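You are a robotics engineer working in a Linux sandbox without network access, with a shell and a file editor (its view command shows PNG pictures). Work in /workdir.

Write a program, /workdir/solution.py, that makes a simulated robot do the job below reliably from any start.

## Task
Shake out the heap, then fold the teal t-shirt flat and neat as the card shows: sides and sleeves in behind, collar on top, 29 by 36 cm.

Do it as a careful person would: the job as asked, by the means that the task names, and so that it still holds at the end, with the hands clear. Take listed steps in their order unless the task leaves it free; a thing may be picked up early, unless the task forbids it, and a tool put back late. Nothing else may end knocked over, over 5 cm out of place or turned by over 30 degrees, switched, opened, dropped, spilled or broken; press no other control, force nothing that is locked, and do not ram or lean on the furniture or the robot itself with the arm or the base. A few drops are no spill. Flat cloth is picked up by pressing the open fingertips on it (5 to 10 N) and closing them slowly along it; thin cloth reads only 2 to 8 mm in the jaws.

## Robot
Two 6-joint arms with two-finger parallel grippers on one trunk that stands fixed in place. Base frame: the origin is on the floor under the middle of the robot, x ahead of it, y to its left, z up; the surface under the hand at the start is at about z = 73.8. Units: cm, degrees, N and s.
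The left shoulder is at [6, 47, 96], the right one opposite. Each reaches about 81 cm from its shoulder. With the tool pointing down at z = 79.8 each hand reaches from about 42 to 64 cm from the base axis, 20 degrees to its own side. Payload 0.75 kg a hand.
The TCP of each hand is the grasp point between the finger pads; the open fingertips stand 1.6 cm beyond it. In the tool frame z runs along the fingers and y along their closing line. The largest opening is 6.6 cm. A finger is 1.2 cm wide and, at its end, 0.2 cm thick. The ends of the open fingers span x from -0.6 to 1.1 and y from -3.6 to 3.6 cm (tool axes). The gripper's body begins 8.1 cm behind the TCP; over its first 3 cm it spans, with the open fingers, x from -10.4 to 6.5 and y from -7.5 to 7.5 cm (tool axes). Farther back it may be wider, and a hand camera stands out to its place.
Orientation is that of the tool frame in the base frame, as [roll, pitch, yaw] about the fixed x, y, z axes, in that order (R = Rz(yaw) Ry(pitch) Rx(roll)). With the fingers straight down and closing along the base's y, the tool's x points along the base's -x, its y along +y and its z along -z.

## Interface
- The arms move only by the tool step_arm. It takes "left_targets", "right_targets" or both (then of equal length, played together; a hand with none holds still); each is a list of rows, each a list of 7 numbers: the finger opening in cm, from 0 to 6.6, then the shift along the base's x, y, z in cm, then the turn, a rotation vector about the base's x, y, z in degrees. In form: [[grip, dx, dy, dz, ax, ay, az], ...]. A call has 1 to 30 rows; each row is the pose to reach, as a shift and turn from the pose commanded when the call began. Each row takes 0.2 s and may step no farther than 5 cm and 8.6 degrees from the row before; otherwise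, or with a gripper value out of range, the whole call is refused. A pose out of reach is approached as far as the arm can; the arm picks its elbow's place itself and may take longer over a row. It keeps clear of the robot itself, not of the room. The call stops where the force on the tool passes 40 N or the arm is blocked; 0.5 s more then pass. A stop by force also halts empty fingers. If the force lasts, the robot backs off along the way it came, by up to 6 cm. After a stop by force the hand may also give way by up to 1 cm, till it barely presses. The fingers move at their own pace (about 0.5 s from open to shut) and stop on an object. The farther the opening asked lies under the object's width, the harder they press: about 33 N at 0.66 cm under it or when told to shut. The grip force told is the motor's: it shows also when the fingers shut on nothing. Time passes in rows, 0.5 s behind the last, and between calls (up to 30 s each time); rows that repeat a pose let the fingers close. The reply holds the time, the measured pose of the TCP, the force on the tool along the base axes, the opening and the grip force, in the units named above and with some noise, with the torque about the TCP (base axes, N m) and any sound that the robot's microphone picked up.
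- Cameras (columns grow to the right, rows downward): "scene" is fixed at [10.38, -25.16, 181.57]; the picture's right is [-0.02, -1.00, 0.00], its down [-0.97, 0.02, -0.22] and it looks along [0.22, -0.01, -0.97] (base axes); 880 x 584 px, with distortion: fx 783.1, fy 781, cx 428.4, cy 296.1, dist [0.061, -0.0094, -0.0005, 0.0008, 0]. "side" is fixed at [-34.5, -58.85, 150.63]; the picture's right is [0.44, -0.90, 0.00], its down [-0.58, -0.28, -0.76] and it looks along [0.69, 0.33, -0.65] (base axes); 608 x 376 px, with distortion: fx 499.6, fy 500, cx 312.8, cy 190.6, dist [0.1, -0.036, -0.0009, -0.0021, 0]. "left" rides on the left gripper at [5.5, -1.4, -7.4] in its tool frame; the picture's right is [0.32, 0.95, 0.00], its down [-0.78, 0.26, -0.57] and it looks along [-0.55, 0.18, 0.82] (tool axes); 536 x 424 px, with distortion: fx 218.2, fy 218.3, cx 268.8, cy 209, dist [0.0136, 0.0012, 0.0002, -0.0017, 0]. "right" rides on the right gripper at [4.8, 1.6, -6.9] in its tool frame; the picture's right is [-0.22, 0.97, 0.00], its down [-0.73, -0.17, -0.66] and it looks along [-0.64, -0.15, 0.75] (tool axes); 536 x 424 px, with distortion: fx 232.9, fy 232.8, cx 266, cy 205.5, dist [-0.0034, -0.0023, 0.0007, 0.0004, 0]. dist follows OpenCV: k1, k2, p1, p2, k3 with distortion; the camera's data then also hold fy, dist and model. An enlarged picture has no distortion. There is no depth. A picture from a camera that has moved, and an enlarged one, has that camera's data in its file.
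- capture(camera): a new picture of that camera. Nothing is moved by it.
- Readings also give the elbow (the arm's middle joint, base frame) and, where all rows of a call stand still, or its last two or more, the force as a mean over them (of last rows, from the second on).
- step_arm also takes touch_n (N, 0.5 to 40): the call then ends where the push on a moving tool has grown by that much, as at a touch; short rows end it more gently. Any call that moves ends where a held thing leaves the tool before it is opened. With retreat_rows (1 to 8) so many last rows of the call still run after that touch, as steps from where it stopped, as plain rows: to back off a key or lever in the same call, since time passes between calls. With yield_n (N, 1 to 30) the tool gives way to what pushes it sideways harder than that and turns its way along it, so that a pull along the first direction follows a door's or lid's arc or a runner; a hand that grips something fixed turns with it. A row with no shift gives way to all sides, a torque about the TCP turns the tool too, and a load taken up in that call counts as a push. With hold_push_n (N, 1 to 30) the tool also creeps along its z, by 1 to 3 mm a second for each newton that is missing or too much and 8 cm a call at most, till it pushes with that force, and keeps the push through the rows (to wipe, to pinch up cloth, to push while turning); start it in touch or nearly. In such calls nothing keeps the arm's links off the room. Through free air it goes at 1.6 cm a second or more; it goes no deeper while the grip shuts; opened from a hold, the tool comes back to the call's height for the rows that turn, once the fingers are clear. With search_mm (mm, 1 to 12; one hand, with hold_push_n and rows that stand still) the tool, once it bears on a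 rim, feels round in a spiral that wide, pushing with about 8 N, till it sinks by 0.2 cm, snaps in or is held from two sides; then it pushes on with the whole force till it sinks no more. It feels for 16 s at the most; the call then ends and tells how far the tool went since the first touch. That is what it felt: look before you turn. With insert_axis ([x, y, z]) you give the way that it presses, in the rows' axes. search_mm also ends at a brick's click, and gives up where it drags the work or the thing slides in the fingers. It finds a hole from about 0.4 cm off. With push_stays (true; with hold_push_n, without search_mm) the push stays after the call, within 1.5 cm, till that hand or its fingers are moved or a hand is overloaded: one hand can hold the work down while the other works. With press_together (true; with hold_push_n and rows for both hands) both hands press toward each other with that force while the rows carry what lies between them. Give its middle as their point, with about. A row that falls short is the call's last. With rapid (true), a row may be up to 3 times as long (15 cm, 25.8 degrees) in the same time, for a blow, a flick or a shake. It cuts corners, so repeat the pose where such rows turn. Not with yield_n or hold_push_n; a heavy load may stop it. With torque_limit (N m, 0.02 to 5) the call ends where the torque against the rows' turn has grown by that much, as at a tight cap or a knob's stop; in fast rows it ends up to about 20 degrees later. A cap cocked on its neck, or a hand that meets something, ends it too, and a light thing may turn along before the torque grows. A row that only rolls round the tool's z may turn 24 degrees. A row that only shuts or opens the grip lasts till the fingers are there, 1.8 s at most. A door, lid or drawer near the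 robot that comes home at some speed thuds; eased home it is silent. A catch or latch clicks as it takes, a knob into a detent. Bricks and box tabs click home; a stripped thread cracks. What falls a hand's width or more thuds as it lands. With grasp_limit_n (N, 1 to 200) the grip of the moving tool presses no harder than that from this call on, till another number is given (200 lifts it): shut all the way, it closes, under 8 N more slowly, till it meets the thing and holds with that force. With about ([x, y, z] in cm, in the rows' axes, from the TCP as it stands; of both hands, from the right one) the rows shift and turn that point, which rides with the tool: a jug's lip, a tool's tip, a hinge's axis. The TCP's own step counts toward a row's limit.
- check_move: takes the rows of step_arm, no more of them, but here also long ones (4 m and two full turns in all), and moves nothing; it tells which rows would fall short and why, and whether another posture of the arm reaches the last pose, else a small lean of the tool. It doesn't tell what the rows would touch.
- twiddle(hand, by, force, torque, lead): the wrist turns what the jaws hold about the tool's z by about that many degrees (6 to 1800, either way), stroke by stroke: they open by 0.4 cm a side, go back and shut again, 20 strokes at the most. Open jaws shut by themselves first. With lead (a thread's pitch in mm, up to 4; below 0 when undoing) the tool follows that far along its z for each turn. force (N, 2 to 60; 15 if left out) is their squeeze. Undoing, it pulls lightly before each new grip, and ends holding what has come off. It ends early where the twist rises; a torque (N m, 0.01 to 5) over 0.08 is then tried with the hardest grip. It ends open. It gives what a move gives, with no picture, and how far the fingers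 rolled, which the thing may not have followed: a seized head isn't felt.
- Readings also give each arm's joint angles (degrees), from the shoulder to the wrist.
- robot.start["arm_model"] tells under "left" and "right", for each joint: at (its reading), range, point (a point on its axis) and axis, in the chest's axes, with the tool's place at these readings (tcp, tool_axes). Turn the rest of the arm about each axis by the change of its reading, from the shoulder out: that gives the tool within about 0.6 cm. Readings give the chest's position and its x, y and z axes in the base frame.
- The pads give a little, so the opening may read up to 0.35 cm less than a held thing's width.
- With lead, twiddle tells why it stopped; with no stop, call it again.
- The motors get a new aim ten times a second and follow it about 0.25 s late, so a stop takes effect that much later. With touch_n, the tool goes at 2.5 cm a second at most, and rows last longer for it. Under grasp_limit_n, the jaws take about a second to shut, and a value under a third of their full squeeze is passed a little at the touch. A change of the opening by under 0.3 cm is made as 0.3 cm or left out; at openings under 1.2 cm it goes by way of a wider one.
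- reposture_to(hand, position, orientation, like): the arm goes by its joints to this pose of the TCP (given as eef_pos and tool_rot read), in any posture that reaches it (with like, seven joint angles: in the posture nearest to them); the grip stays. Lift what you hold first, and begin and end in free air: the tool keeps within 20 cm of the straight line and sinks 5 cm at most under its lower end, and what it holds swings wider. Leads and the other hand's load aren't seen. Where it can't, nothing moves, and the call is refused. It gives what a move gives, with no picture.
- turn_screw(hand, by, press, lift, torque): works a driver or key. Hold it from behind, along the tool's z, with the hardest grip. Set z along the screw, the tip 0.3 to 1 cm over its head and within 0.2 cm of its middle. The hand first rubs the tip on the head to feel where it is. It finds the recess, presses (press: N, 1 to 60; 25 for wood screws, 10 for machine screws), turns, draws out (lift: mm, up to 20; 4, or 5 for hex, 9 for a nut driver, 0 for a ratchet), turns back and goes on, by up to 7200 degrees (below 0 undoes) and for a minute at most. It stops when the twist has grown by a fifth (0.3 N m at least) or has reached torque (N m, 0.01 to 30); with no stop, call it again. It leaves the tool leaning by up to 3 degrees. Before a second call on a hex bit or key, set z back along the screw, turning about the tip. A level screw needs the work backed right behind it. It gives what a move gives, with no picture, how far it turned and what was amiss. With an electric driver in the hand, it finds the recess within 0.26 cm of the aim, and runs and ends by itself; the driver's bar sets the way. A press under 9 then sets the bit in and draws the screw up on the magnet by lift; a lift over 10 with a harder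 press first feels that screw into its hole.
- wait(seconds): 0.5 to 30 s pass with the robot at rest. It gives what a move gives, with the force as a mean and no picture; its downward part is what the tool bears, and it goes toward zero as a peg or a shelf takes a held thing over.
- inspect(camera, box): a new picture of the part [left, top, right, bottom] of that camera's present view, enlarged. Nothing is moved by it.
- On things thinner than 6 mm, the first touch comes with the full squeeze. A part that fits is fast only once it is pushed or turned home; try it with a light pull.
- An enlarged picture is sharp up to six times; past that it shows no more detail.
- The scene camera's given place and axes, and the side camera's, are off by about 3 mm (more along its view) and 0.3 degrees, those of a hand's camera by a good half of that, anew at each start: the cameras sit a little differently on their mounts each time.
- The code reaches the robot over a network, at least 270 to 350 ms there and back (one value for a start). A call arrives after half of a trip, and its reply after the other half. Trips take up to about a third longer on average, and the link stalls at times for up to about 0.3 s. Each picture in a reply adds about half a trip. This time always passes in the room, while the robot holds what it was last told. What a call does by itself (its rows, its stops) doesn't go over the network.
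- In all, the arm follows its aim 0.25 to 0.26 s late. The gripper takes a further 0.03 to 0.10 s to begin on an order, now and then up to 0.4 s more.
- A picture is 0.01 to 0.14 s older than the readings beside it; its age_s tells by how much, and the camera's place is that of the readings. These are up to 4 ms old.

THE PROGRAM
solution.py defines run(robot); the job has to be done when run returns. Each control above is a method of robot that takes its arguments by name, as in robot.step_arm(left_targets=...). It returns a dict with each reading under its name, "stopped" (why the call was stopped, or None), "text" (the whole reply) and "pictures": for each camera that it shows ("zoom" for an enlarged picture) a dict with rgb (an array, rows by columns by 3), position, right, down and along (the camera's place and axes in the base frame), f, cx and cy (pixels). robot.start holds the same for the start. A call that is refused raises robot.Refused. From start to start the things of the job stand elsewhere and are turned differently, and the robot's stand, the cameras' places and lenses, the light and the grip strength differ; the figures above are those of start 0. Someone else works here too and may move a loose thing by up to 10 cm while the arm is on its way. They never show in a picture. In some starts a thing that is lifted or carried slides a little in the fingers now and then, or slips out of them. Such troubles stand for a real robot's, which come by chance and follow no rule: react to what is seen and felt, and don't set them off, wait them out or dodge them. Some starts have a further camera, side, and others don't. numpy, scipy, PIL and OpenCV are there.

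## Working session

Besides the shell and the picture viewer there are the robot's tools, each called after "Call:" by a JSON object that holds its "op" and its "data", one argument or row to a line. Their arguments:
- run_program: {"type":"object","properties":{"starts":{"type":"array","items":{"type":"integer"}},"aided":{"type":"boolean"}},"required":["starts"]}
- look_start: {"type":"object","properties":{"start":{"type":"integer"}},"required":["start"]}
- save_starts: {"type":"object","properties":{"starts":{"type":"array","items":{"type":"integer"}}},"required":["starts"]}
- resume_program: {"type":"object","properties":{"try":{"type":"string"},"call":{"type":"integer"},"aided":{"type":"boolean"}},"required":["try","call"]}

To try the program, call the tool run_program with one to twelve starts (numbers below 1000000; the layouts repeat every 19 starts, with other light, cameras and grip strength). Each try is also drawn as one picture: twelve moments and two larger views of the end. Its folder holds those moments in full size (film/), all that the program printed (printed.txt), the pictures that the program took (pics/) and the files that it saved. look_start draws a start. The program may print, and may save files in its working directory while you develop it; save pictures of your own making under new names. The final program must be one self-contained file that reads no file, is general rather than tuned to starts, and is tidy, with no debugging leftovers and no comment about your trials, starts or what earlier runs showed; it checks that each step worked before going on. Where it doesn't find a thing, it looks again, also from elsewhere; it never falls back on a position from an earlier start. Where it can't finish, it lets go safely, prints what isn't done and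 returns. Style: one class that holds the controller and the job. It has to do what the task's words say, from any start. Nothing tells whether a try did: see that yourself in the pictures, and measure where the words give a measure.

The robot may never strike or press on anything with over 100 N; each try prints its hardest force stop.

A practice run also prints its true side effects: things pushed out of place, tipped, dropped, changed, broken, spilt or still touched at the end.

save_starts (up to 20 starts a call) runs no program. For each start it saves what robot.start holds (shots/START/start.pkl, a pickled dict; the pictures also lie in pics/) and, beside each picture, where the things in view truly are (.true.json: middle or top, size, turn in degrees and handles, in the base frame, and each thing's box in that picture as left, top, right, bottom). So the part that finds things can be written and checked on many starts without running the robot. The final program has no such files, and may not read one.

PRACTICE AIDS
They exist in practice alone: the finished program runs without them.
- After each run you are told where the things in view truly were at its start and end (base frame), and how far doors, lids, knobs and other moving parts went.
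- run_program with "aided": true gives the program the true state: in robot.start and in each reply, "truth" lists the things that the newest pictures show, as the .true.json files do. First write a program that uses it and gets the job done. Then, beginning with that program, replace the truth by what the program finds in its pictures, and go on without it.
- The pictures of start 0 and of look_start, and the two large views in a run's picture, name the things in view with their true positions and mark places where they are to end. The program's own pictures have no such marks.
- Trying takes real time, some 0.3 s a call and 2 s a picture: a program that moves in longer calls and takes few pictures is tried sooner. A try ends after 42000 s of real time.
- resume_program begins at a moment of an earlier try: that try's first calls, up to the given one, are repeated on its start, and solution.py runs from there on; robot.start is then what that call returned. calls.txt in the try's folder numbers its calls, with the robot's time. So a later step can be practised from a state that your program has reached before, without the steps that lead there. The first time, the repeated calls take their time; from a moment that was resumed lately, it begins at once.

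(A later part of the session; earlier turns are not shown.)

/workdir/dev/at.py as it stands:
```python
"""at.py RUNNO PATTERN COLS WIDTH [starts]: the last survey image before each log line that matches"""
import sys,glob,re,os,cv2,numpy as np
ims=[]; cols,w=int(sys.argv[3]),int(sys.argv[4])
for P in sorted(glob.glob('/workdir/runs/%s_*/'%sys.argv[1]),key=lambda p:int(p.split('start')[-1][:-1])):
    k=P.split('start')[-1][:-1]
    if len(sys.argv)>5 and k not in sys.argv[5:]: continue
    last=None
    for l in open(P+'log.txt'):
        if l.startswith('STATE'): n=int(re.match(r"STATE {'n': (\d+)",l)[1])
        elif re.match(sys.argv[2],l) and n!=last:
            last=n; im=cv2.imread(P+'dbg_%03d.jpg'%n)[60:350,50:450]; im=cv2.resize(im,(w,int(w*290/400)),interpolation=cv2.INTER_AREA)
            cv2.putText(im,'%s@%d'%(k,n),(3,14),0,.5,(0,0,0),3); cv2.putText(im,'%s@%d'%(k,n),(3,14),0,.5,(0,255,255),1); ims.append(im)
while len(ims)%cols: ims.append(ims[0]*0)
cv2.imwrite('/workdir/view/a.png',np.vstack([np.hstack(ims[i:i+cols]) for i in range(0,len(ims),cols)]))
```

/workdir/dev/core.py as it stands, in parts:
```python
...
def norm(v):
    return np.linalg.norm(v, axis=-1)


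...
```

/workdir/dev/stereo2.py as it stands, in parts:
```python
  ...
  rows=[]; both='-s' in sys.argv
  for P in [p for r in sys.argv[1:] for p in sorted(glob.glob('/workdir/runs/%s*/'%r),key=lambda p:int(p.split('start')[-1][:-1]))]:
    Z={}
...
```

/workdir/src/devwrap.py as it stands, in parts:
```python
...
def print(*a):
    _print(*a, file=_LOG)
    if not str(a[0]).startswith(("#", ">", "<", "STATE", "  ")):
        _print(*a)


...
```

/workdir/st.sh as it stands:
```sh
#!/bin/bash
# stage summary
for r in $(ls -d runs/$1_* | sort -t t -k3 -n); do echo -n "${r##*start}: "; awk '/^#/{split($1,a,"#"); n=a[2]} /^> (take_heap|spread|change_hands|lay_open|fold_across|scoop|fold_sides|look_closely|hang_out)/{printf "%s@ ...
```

```bash
cd /workdir; ./st.sh 044; python3 dev/scoops.py 044; grep -H "^< \(measure\|relief\|lay_sides\)" runs/044*/log.txt | cut -c10-; python3 dev/stereo2.py 044; cp view/a.png view/b.png; python3 dev/parcel.py 044
```

```text
1: take_h@5 [56.5] [77.5] spread@42 hang_o@42 [74.66] [False] spread@62 hang_o@62 [57.96] [False] spread@81 hang_o@81 [80.32] [False] spread@103 hang_o@103 [57.96] [False] SET 
9: take_h@5 [44.5] [71.0] spread@43 hang_o@43 [80.32] [False] spread@65 hang_o@65 [62.89] [True] lay_op@84 hang_o@84 [47.09] change@92 look_c@105 hang_o@113 [51.09] fold_a@126 look_c@133 scoop@144 fold_s@156 END 
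10: take_h@5 [40.5] [66.5] [68.0] [69.0] spread@62 hang_o@62 [71.89] [False] SET 
14: take_h@5 [36.5] [75.5] spread@37 hang_o@37 [66.99] [False] spread@56 hang_o@56 [62.89] [True] lay_op@75 hang_o@75 [51.09] change@84 hang_o@99 [47.09] fold_a@111 scoop@121 fold_s@133 END 
16: take_h@5 [34.0] [75.5] spread@40 hang_o@40 [72.68] [True] look_c@58 lay_op@66 hang_o@66 [51.09] change@75 hang_o@90 [51.09] fold_a@103 scoop@113 fold_s@125 END 
17: take_h@5 [39.5] [71.5] spread@43 hang_o@43 [74.57] [False] spread@65 hang_o@65 [74.03] [True] lay_op@84 hang_o@84 [47.09] fold_a@96 look_c@103 scoop@114 fold_s@126 END 
19: take_h@5 [39.5] [73.5] spread@46 hang_o@46 [70.7] [False] SET take_h@58 [46.5] [71.5] spread@93 hang_o@93 [74.57] [False] SET 
22: take_h@5 [28.5] [75.0] spread@37 hang_o@37 [78.32] [False] spread@60 hang_o@60 [74.03] [True] lay_op@79 hang_o@79 [51.09] change@88 look_c@103 hang_o@111 [47.09] fold_a@123 scoop@133 fold_s@143 END 
24: take_h@5 [63.5] [65.0] look_c@32 [76.0] spread@53 hang_o@53 [79.4] [False] look_c@74 spread@84 hang_o@84 [74.03] [False] spread@105 hang_o@105 [57.96] [False] spread@123 hang_o@123 [74.03] [False] SET 
26: take_h@5 [59.5] [75.0] spread@44 hang_o@44 [78.32] [False] spread@63 hang_o@63 [68.23] [False] spread@83 hang_o@83 [62.89] [True] lay_op@100 hang_o@100 [60.15] spread@125 hang_o@125 [68.02] [False] spread@147 hang_o@147 [80.32] [False] SET 
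31: take_h@5 [37.5] [77.5] spread@37 hang_o@37 [74.66] [False] SET take_h@49 [59.5] [75.0] spread@88 hang_o@88 [72.19] [False] spread@106 hang_o@106 [57.96] [True] lay_op@122 hang_o@122 [65.26] spread@145 hang_o@145 [71.63] [False] spread@164 hang_o@164 [80.32] [False] spread@186 hang_o@186 [68.23] [False] spread@206 hang_o@206 [74.03] [False] SET 
34: take_h@5 [40.0] [72.0] spread@43 hang_o@43 [75.1] [True] lay_op@64 hang_o@64 [47.09] change@72 hang_o@85 [47.09] fold_a@97 scoop@107 fold_s@119 END 
044_start14  hem-tcp   1.5 neck -18.3 -0.0| z 76.1>76.0 Fz 10.8> 7.2 w 0.66 g9  >0.42 | hem before -12.1 -14.2 after  -7.4 -13.2 top0 78.0 END ['a part sticks out by 1.5 cm'] 4.0 358
044_start16  hem-tcp   1.4 neck -18.2  0.9| z 75.2>75.2 Fz 10.6> 6.7 w 0.69 g9  >0.44 | hem before  -2.4 -16.4 after  -9.2 -12.3 top0 76.3 END ['a part sticks out by 1.9 cm'] 4.3 296
044_start17  hem-tcp   4.7 neck -19.9  2.3| z 75.5>75.3 Fz 14.2> 5.8 w 0.50 g6  >0.33 | hem before -11.7 -10.8 after  14.0  20.0 top0 77.3 END ['it is 44.7 cm long', 'its collar is 3.
044_start22  hem-tcp   0.8 neck -18.0 -0.4| z 77.3>77.0 Fz 12.6> 6.5 w 0.61 g15 >0.45 | hem before -16.6 -12.9 after -12.2 -10.2 top0 79.2 END ['its collar is 2.1 cm off the middle', 
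044_start34  hem-tcp   2.3 neck -18.3  0.7| z 76.9>76.5 Fz  7.8> 4.9 w 0.54 g5  >0.36 | hem before -15.2 -11.3 after  11.3  13.0 top0 78.6 END ['it is 41.0 cm long', 'a part stands up
044_start9   hem-tcp   0.1 neck -19.1  1.8| z 75.6>75.3 Fz  7.4> 6.0 w 0.35 g32 >0.35 | hem before -20.6 -16.1 after -13.3  -8.7 top0 76.3 END ['a part stands up'] 5.0 381
start14/log.txt:< lay_sides {'left': -3.0, 'right': -1.5}
start14/log.txt:< lay_sides {'left': -0.9, 'right': -0.2}
start14/log.txt:< measure [28.91, 37.7, 1.63, 1.51]
start14/log.txt:< relief 1.7
start16/log.txt:< lay_sides {'left': -1.8, 'right': -1.0}
start16/log.txt:< measure [28.74, 37.49, -1.69, 1.91]
start16/log.txt:< relief 1.9
start17/log.txt:< lay_sides {'left': -2.9, 'right': -2.4}
start17/log.txt:< lay_sides {'left': -1.7, 'right': -0.8}
start17/log.txt:< measure [29.76, 44.74, -3.71, 2.56]
start17/log.txt:< relief 3.1
start22/log.txt:< lay_sides {'left': -0.5, 'right': 0.8}
start22/log.txt:< measure [29.43, 36.2, 2.13, 1.4]
start22/log.txt:< relief 2.6
start34/log.txt:< lay_sides {'left': -3.1, 'right': -0.7}
start34/log.txt:< lay_sides {'left': -1.0, 'right': 0.6}
start34/log.txt:< measure [28.62, 41.01, 0.91, 1.44]
start34/log.txt:< relief 5.9
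start9/log.txt:< lay_sides {'left': -1.3, 'right': 0.3}
start9/log.txt:< measure [27.77, 35.61, 0.98, 0.58]
start9/log.txt:< relief 2.8
```

View /workdir/view/b.png

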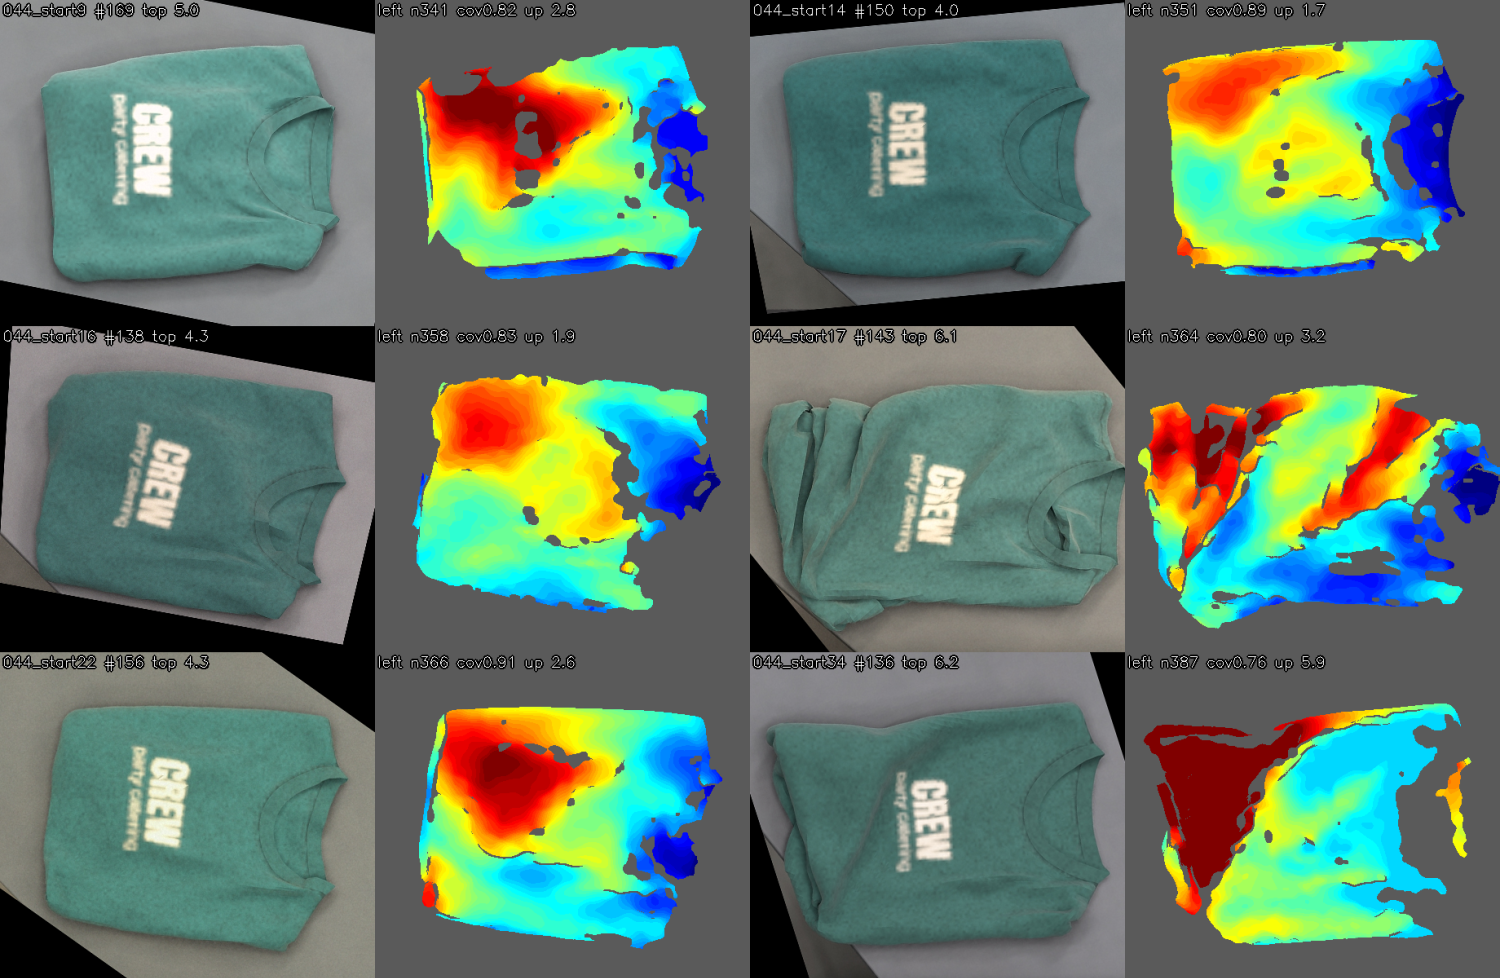

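View /workdir/view/a.png

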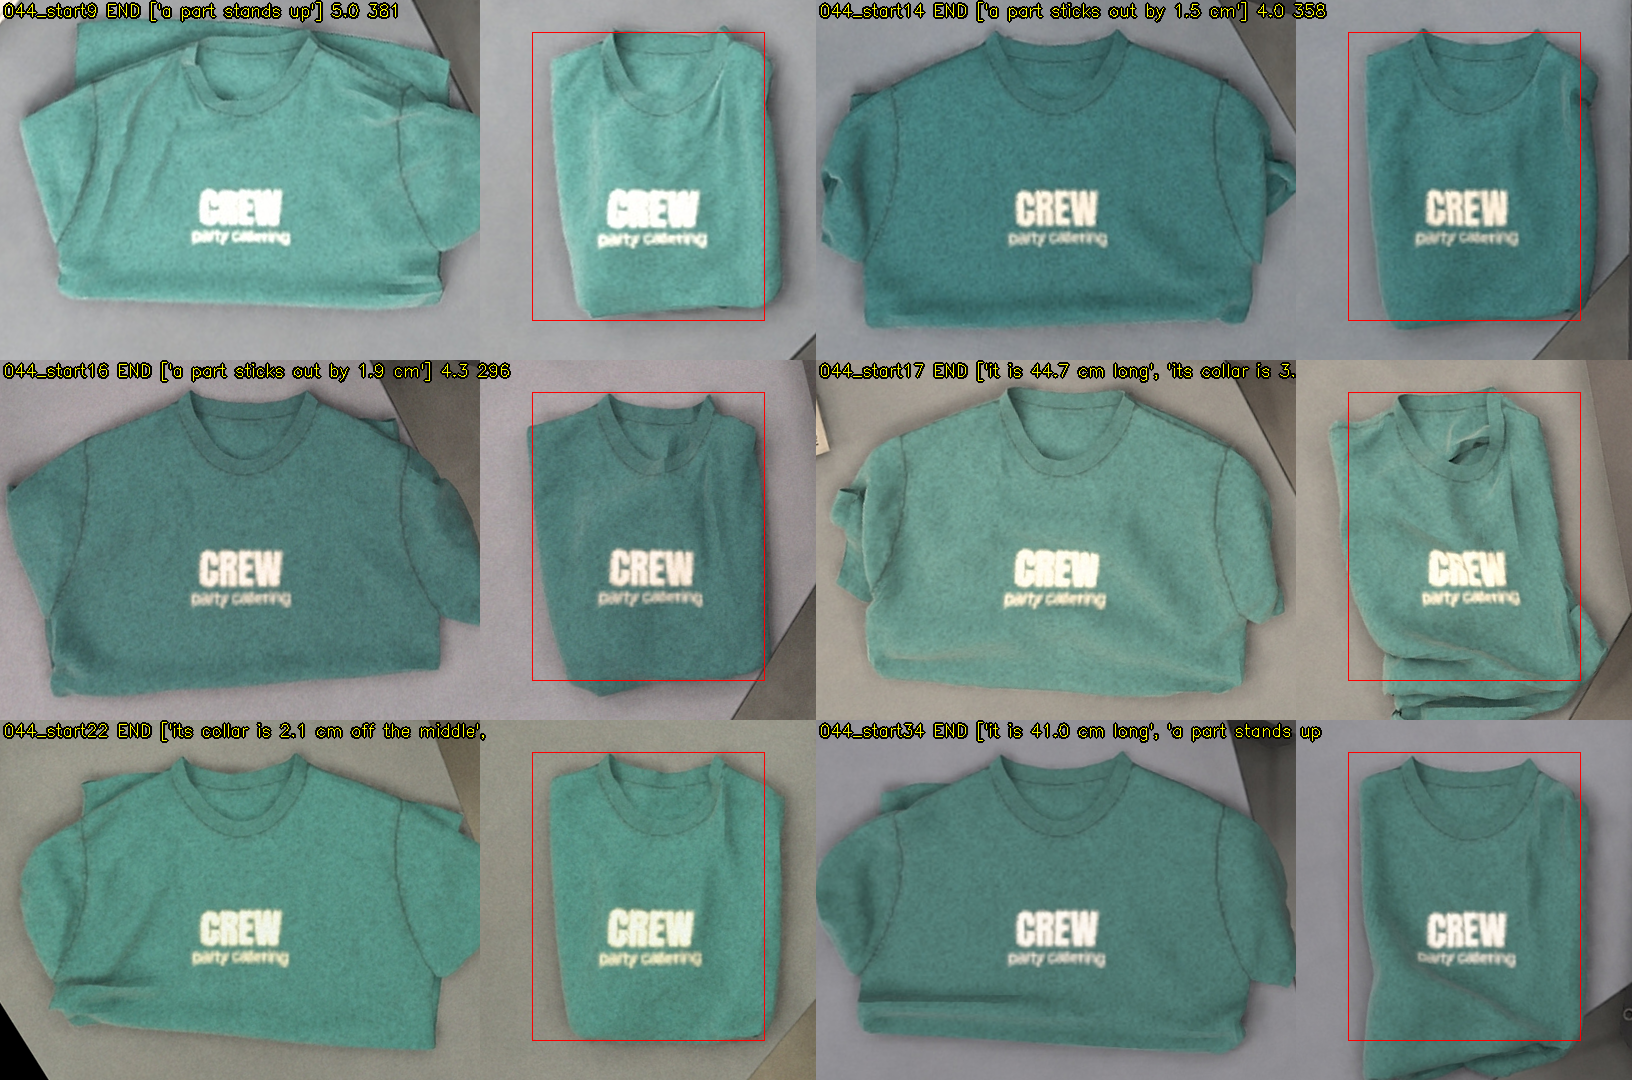

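```bash
cd /workdir; python3 dev/at.py 044 '< is_hem' 6 290 1 10 19 24 26 31
```

```text
(no output)
```

View /workdir/view/a.png

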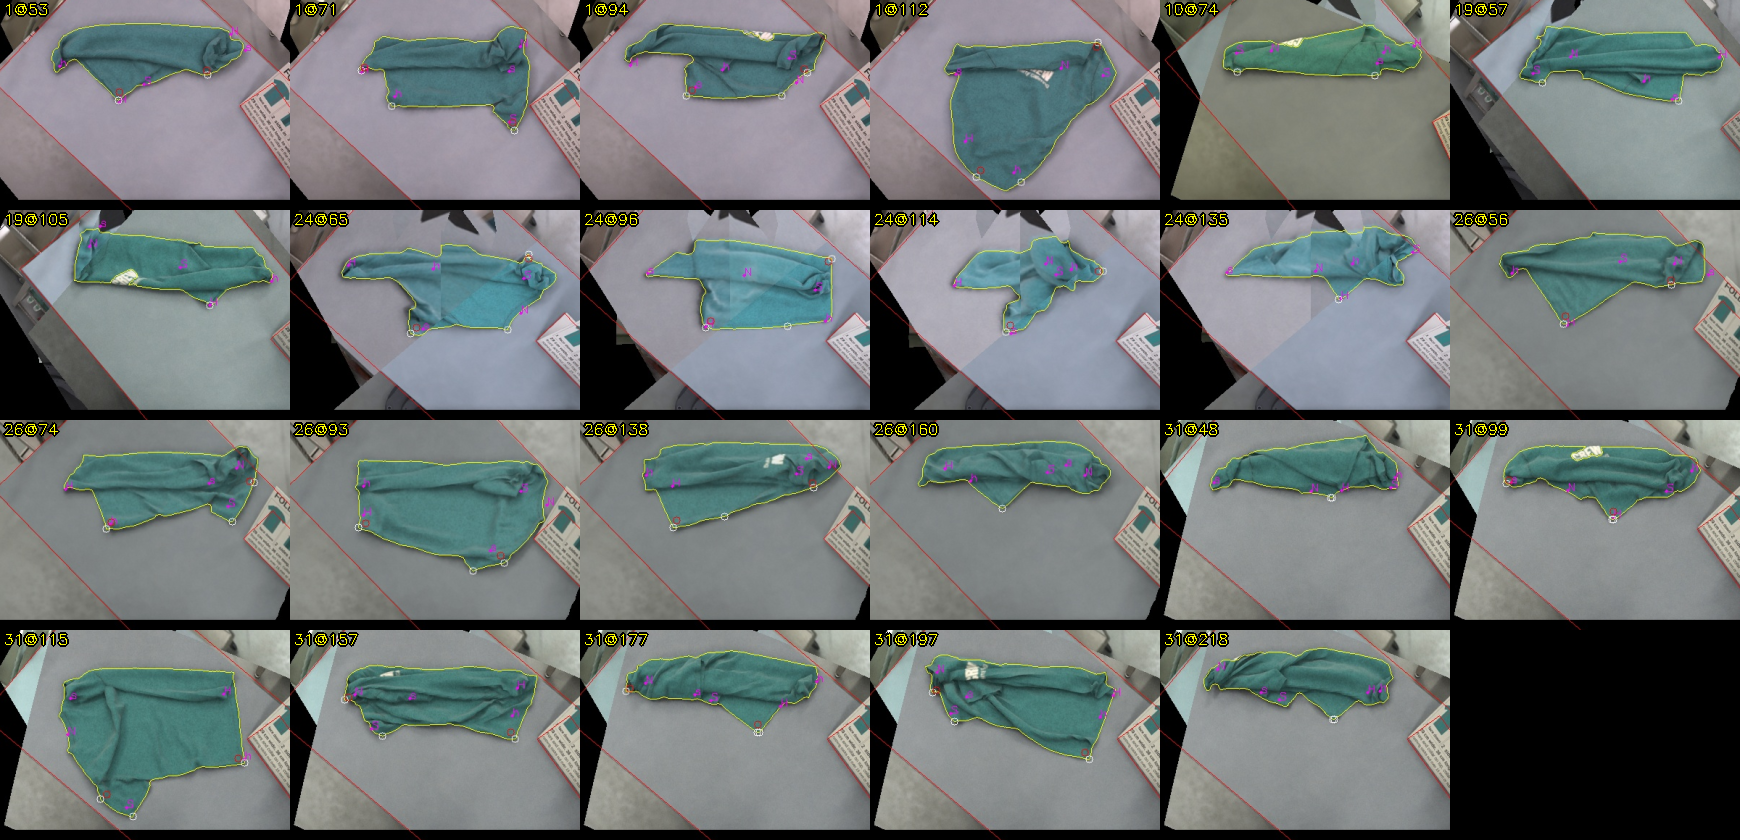

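```bash
cd /workdir; cat > dev/states.py <<'EOF'
"""states.py RUNNO...: which corners were held at each spread, and where the corners lay"""
import sys,glob,re,numpy as np
for P in [p for r in sys.argv[1:] for p in sorted(glob.glob('/workdir/runs/%s*/'%r),key=lambda p:int(p.split('start')[-1][:-1]))]:
    pos={}; T=None; held={}; span=None
    for l in open(P+'log.txt'):
        if l[0]=='#':
            n=int(l.split()[0][1:])
            for h,x in re.findall(r'\| ([lr]) \[([^\]]*)\]',l): pos[h]=np.array(x.split(),float)
        m=re.match(r'   TRUTH (.*) neck (.*) open',l)
        if m: T=np.array(eval(m[1])+[eval(m[2])])
        if l.startswith('> pinch'):
            for h,(xy,f) in eval(l[8:l.index('}')+1]).items():
                d=np.linalg.norm(T[:,:2]-xy,axis=1); held[h]=' '.join('%s%.0f'%('HhSsN'[i],d[i]) for i in np.argsort(d) if d[i]<10 or d[i]==d.min())
        if l.startswith('< hang_out'): span=l.split()[2]
        if l.startswith('< dangle'): print(P.split('/')[-2][4:],n,'dangle',l.split()[2],held.get(hand,'heap'))
        if l.startswith('> dangle'): hand=l.split()[2]
        if l.startswith('> take_heap'): held={}
        if l.startswith('< is_hem'): print(P.split('/')[-2][4:],n,'   spread',held.get('left'),'|',held.get('right'),span,l.split()[2])
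EOF
python3 dev/states.py 044;  python3 dev/at.py 044 '< is_hem' 3 560 1 24
```

```text
start1 19 dangle 56.5 heap
start1 33 dangle 77.5 h1
start1 53    spread h1 | s6 74.66 False
start1 71    spread H4 S9 | N15 57.96 False
start1 94    spread H2 | S1 80.32 False
start1 112    spread s2 | N5 S7 57.96 False
start9 22 dangle 44.5 heap
start9 35 dangle 71.0 N5
start9 56    spread N5 | h1 S8 80.32 False
start9 75    spread s6 | S2 62.89 True
start10 19 dangle 40.5 heap
start10 31 dangle 66.5 N7 s9
start10 43 dangle 68.0 H1 h4 S7
start10 54 dangle 69.0 S11
start10 74    spread S11 | H4 s6 71.89 False
start14 17 dangle 36.5 heap
start14 29 dangle 75.5 s2 H3
start14 47    spread s2 H3 | h2 S3 66.99 False
start14 66    spread s1 | S2 62.89 True
start16 19 dangle 34.0 heap
start16 32 dangle 75.5 s1 H5 h7
start16 51    spread s1 H5 h7 | S2 72.68 True
start17 22 dangle 39.5 heap
start17 35 dangle 71.5 S3 N5
start17 55    spread S3 N5 | H3 s7 74.57 False
start17 77    spread S2 | s3 74.03 True
start19 21 dangle 39.5 heap
start19 34 dangle 73.5 S2 N5
start19 57    spread S2 N5 | H2 70.7 False
start19 71 dangle 46.5 heap
start19 83 dangle 71.5 h2 S8
start19 105    spread h2 S8 | h3 74.57 False
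start22 17 dangle 28.5 heap
start22 29 dangle 75.0 s2 H3 h8
start22 49    spread s2 H3 h8 | h3 S9 78.32 False
start22 72    spread s2 | S3 74.03 True
start24 17 dangle 63.5 heap
start24 30 dangle 65.0 h7 H7
start24 43 dangle 76.0 S1 N7
start24 65    spread H2 s4 | S1 N7 79.4 False
start24 96    spread s2 | S7 74.03 False
start24 114    spread H3 | S11 57.96 False
start24 135    spread s3 | h10 74.03 False
start26 21 dangle 59.5 heap
start26 34 dangle 75.0 h3 H10
start26 56    spread h3 H10 | N5 78.32 False
start26 74    spread H3 | N6 68.23 False
start26 93    spread h1 | N6 62.89 True
start26 138    spread h9 | N12 68.02 False
start26 160    spread H12 | S6 N8 s9 80.32 False
start31 17 dangle 37.5 heap
start31 29 dangle 77.5 s1 H6
start31 48    spread s1 H6 | h3 S6 74.66 False
start31 67 dangle 59.5 heap
start31 80 dangle 75.0 s1
start31 99    spread s1 | h4 72.19 False
start31 115    spread s1 | H2 57.96 True
start31 157    spread N8 | H4 71.63 False
start31 177    spread N2 | h6 80.32 False
start31 197    spread N6 | H10 68.23 False
start31 218    spread N6 S9 | h13 74.03 False
start34 21 dangle 40.0 heap
start34 35 dangle 72.0 s2 H3 h8
start34 55    spread s2 H3 h8 | S3 h9 75.1 True
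```

View /workdir/view/a.png

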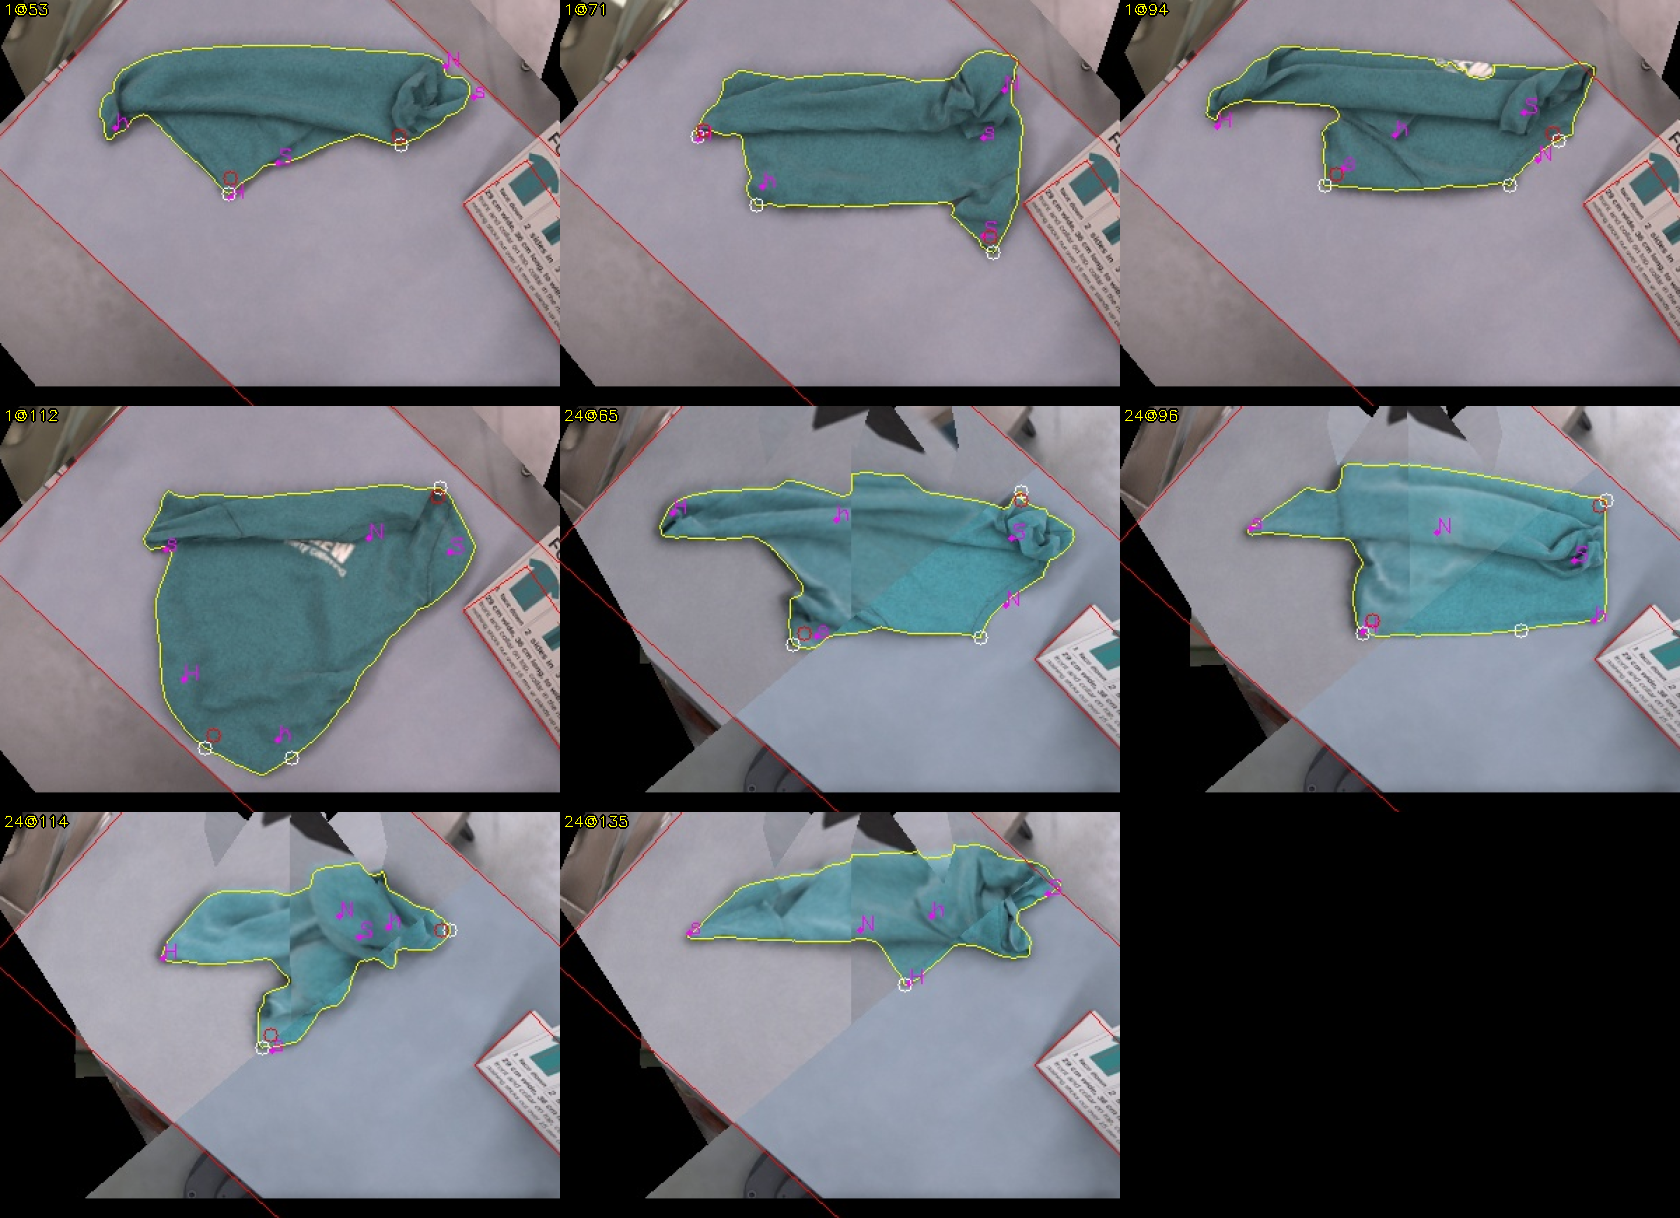

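```bash
cd /workdir; python3 dev/at.py 044 '< is_hem' 4 440 9 10 14 16 17 19 22 34; cp view/a.png view/b.png;  python3 dev/at.py 035 '< is_hem' 5 350; python3 dev/states.py 035 2>&1 | grep spread
```

```text
start0 53    spread S3 N6 | s1 H4 h9 69.5 True
start1 54    spread h1 S7 | s8 81.0 False
start1 70    spread H3 | N12 57.96 False
start1 90    spread H3 | S3 74.52 False
start2 80    spread N3 | h2 H8 71.0 False
start2 96    spread s3 | H3 h8 57.96 False
start2 119    spread S2 | H2 74.52 False
start2 140    spread S2 | s2 74.52 True
start4 51    spread s3 H4 h9 | h4 79.92 False
start4 70    spread s2 | S4 74.52 True
start6 52    spread s1 H4 | h2 S7 79.38 False
start6 73    spread s1 | S2 74.52 True
start8 52    spread h0 S2 | H3 s10 82.08 False
start8 69    spread S3 | s9 63.48 True
start9 75    spread N2 S9 | S2 h7 H9 68.0 False
start9 93    spread N0 S7 s9 | h6 H7 69.0 False
start9 111    spread N3 S6 s7 | h6 H8 69.0 False
start9 129    spread s4 | h5 69.0 False
start10 66    spread N7 | S3 h3 H6 78.3 False
start10 85    spread N4 s8 | H2 69.0 False
start10 104    spread N9 | h3 74.52 False
start10 125    spread N6 | h2 74.52 False
start11 64    spread H3 | S2 N10 82.08 False
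start11 83    spread s2 | S2 N7 63.48 True
start13 55    spread h2 | s5 70.5 False
start13 73    spread S2 | s2 N9 69.0 True
start35 55    spread S1 h5 N10 | s3 H10 75.6 True
start37 54    spread s1 H5 h8 | h2 75.6 False
start37 73    spread s1 | S3 74.52 True
```

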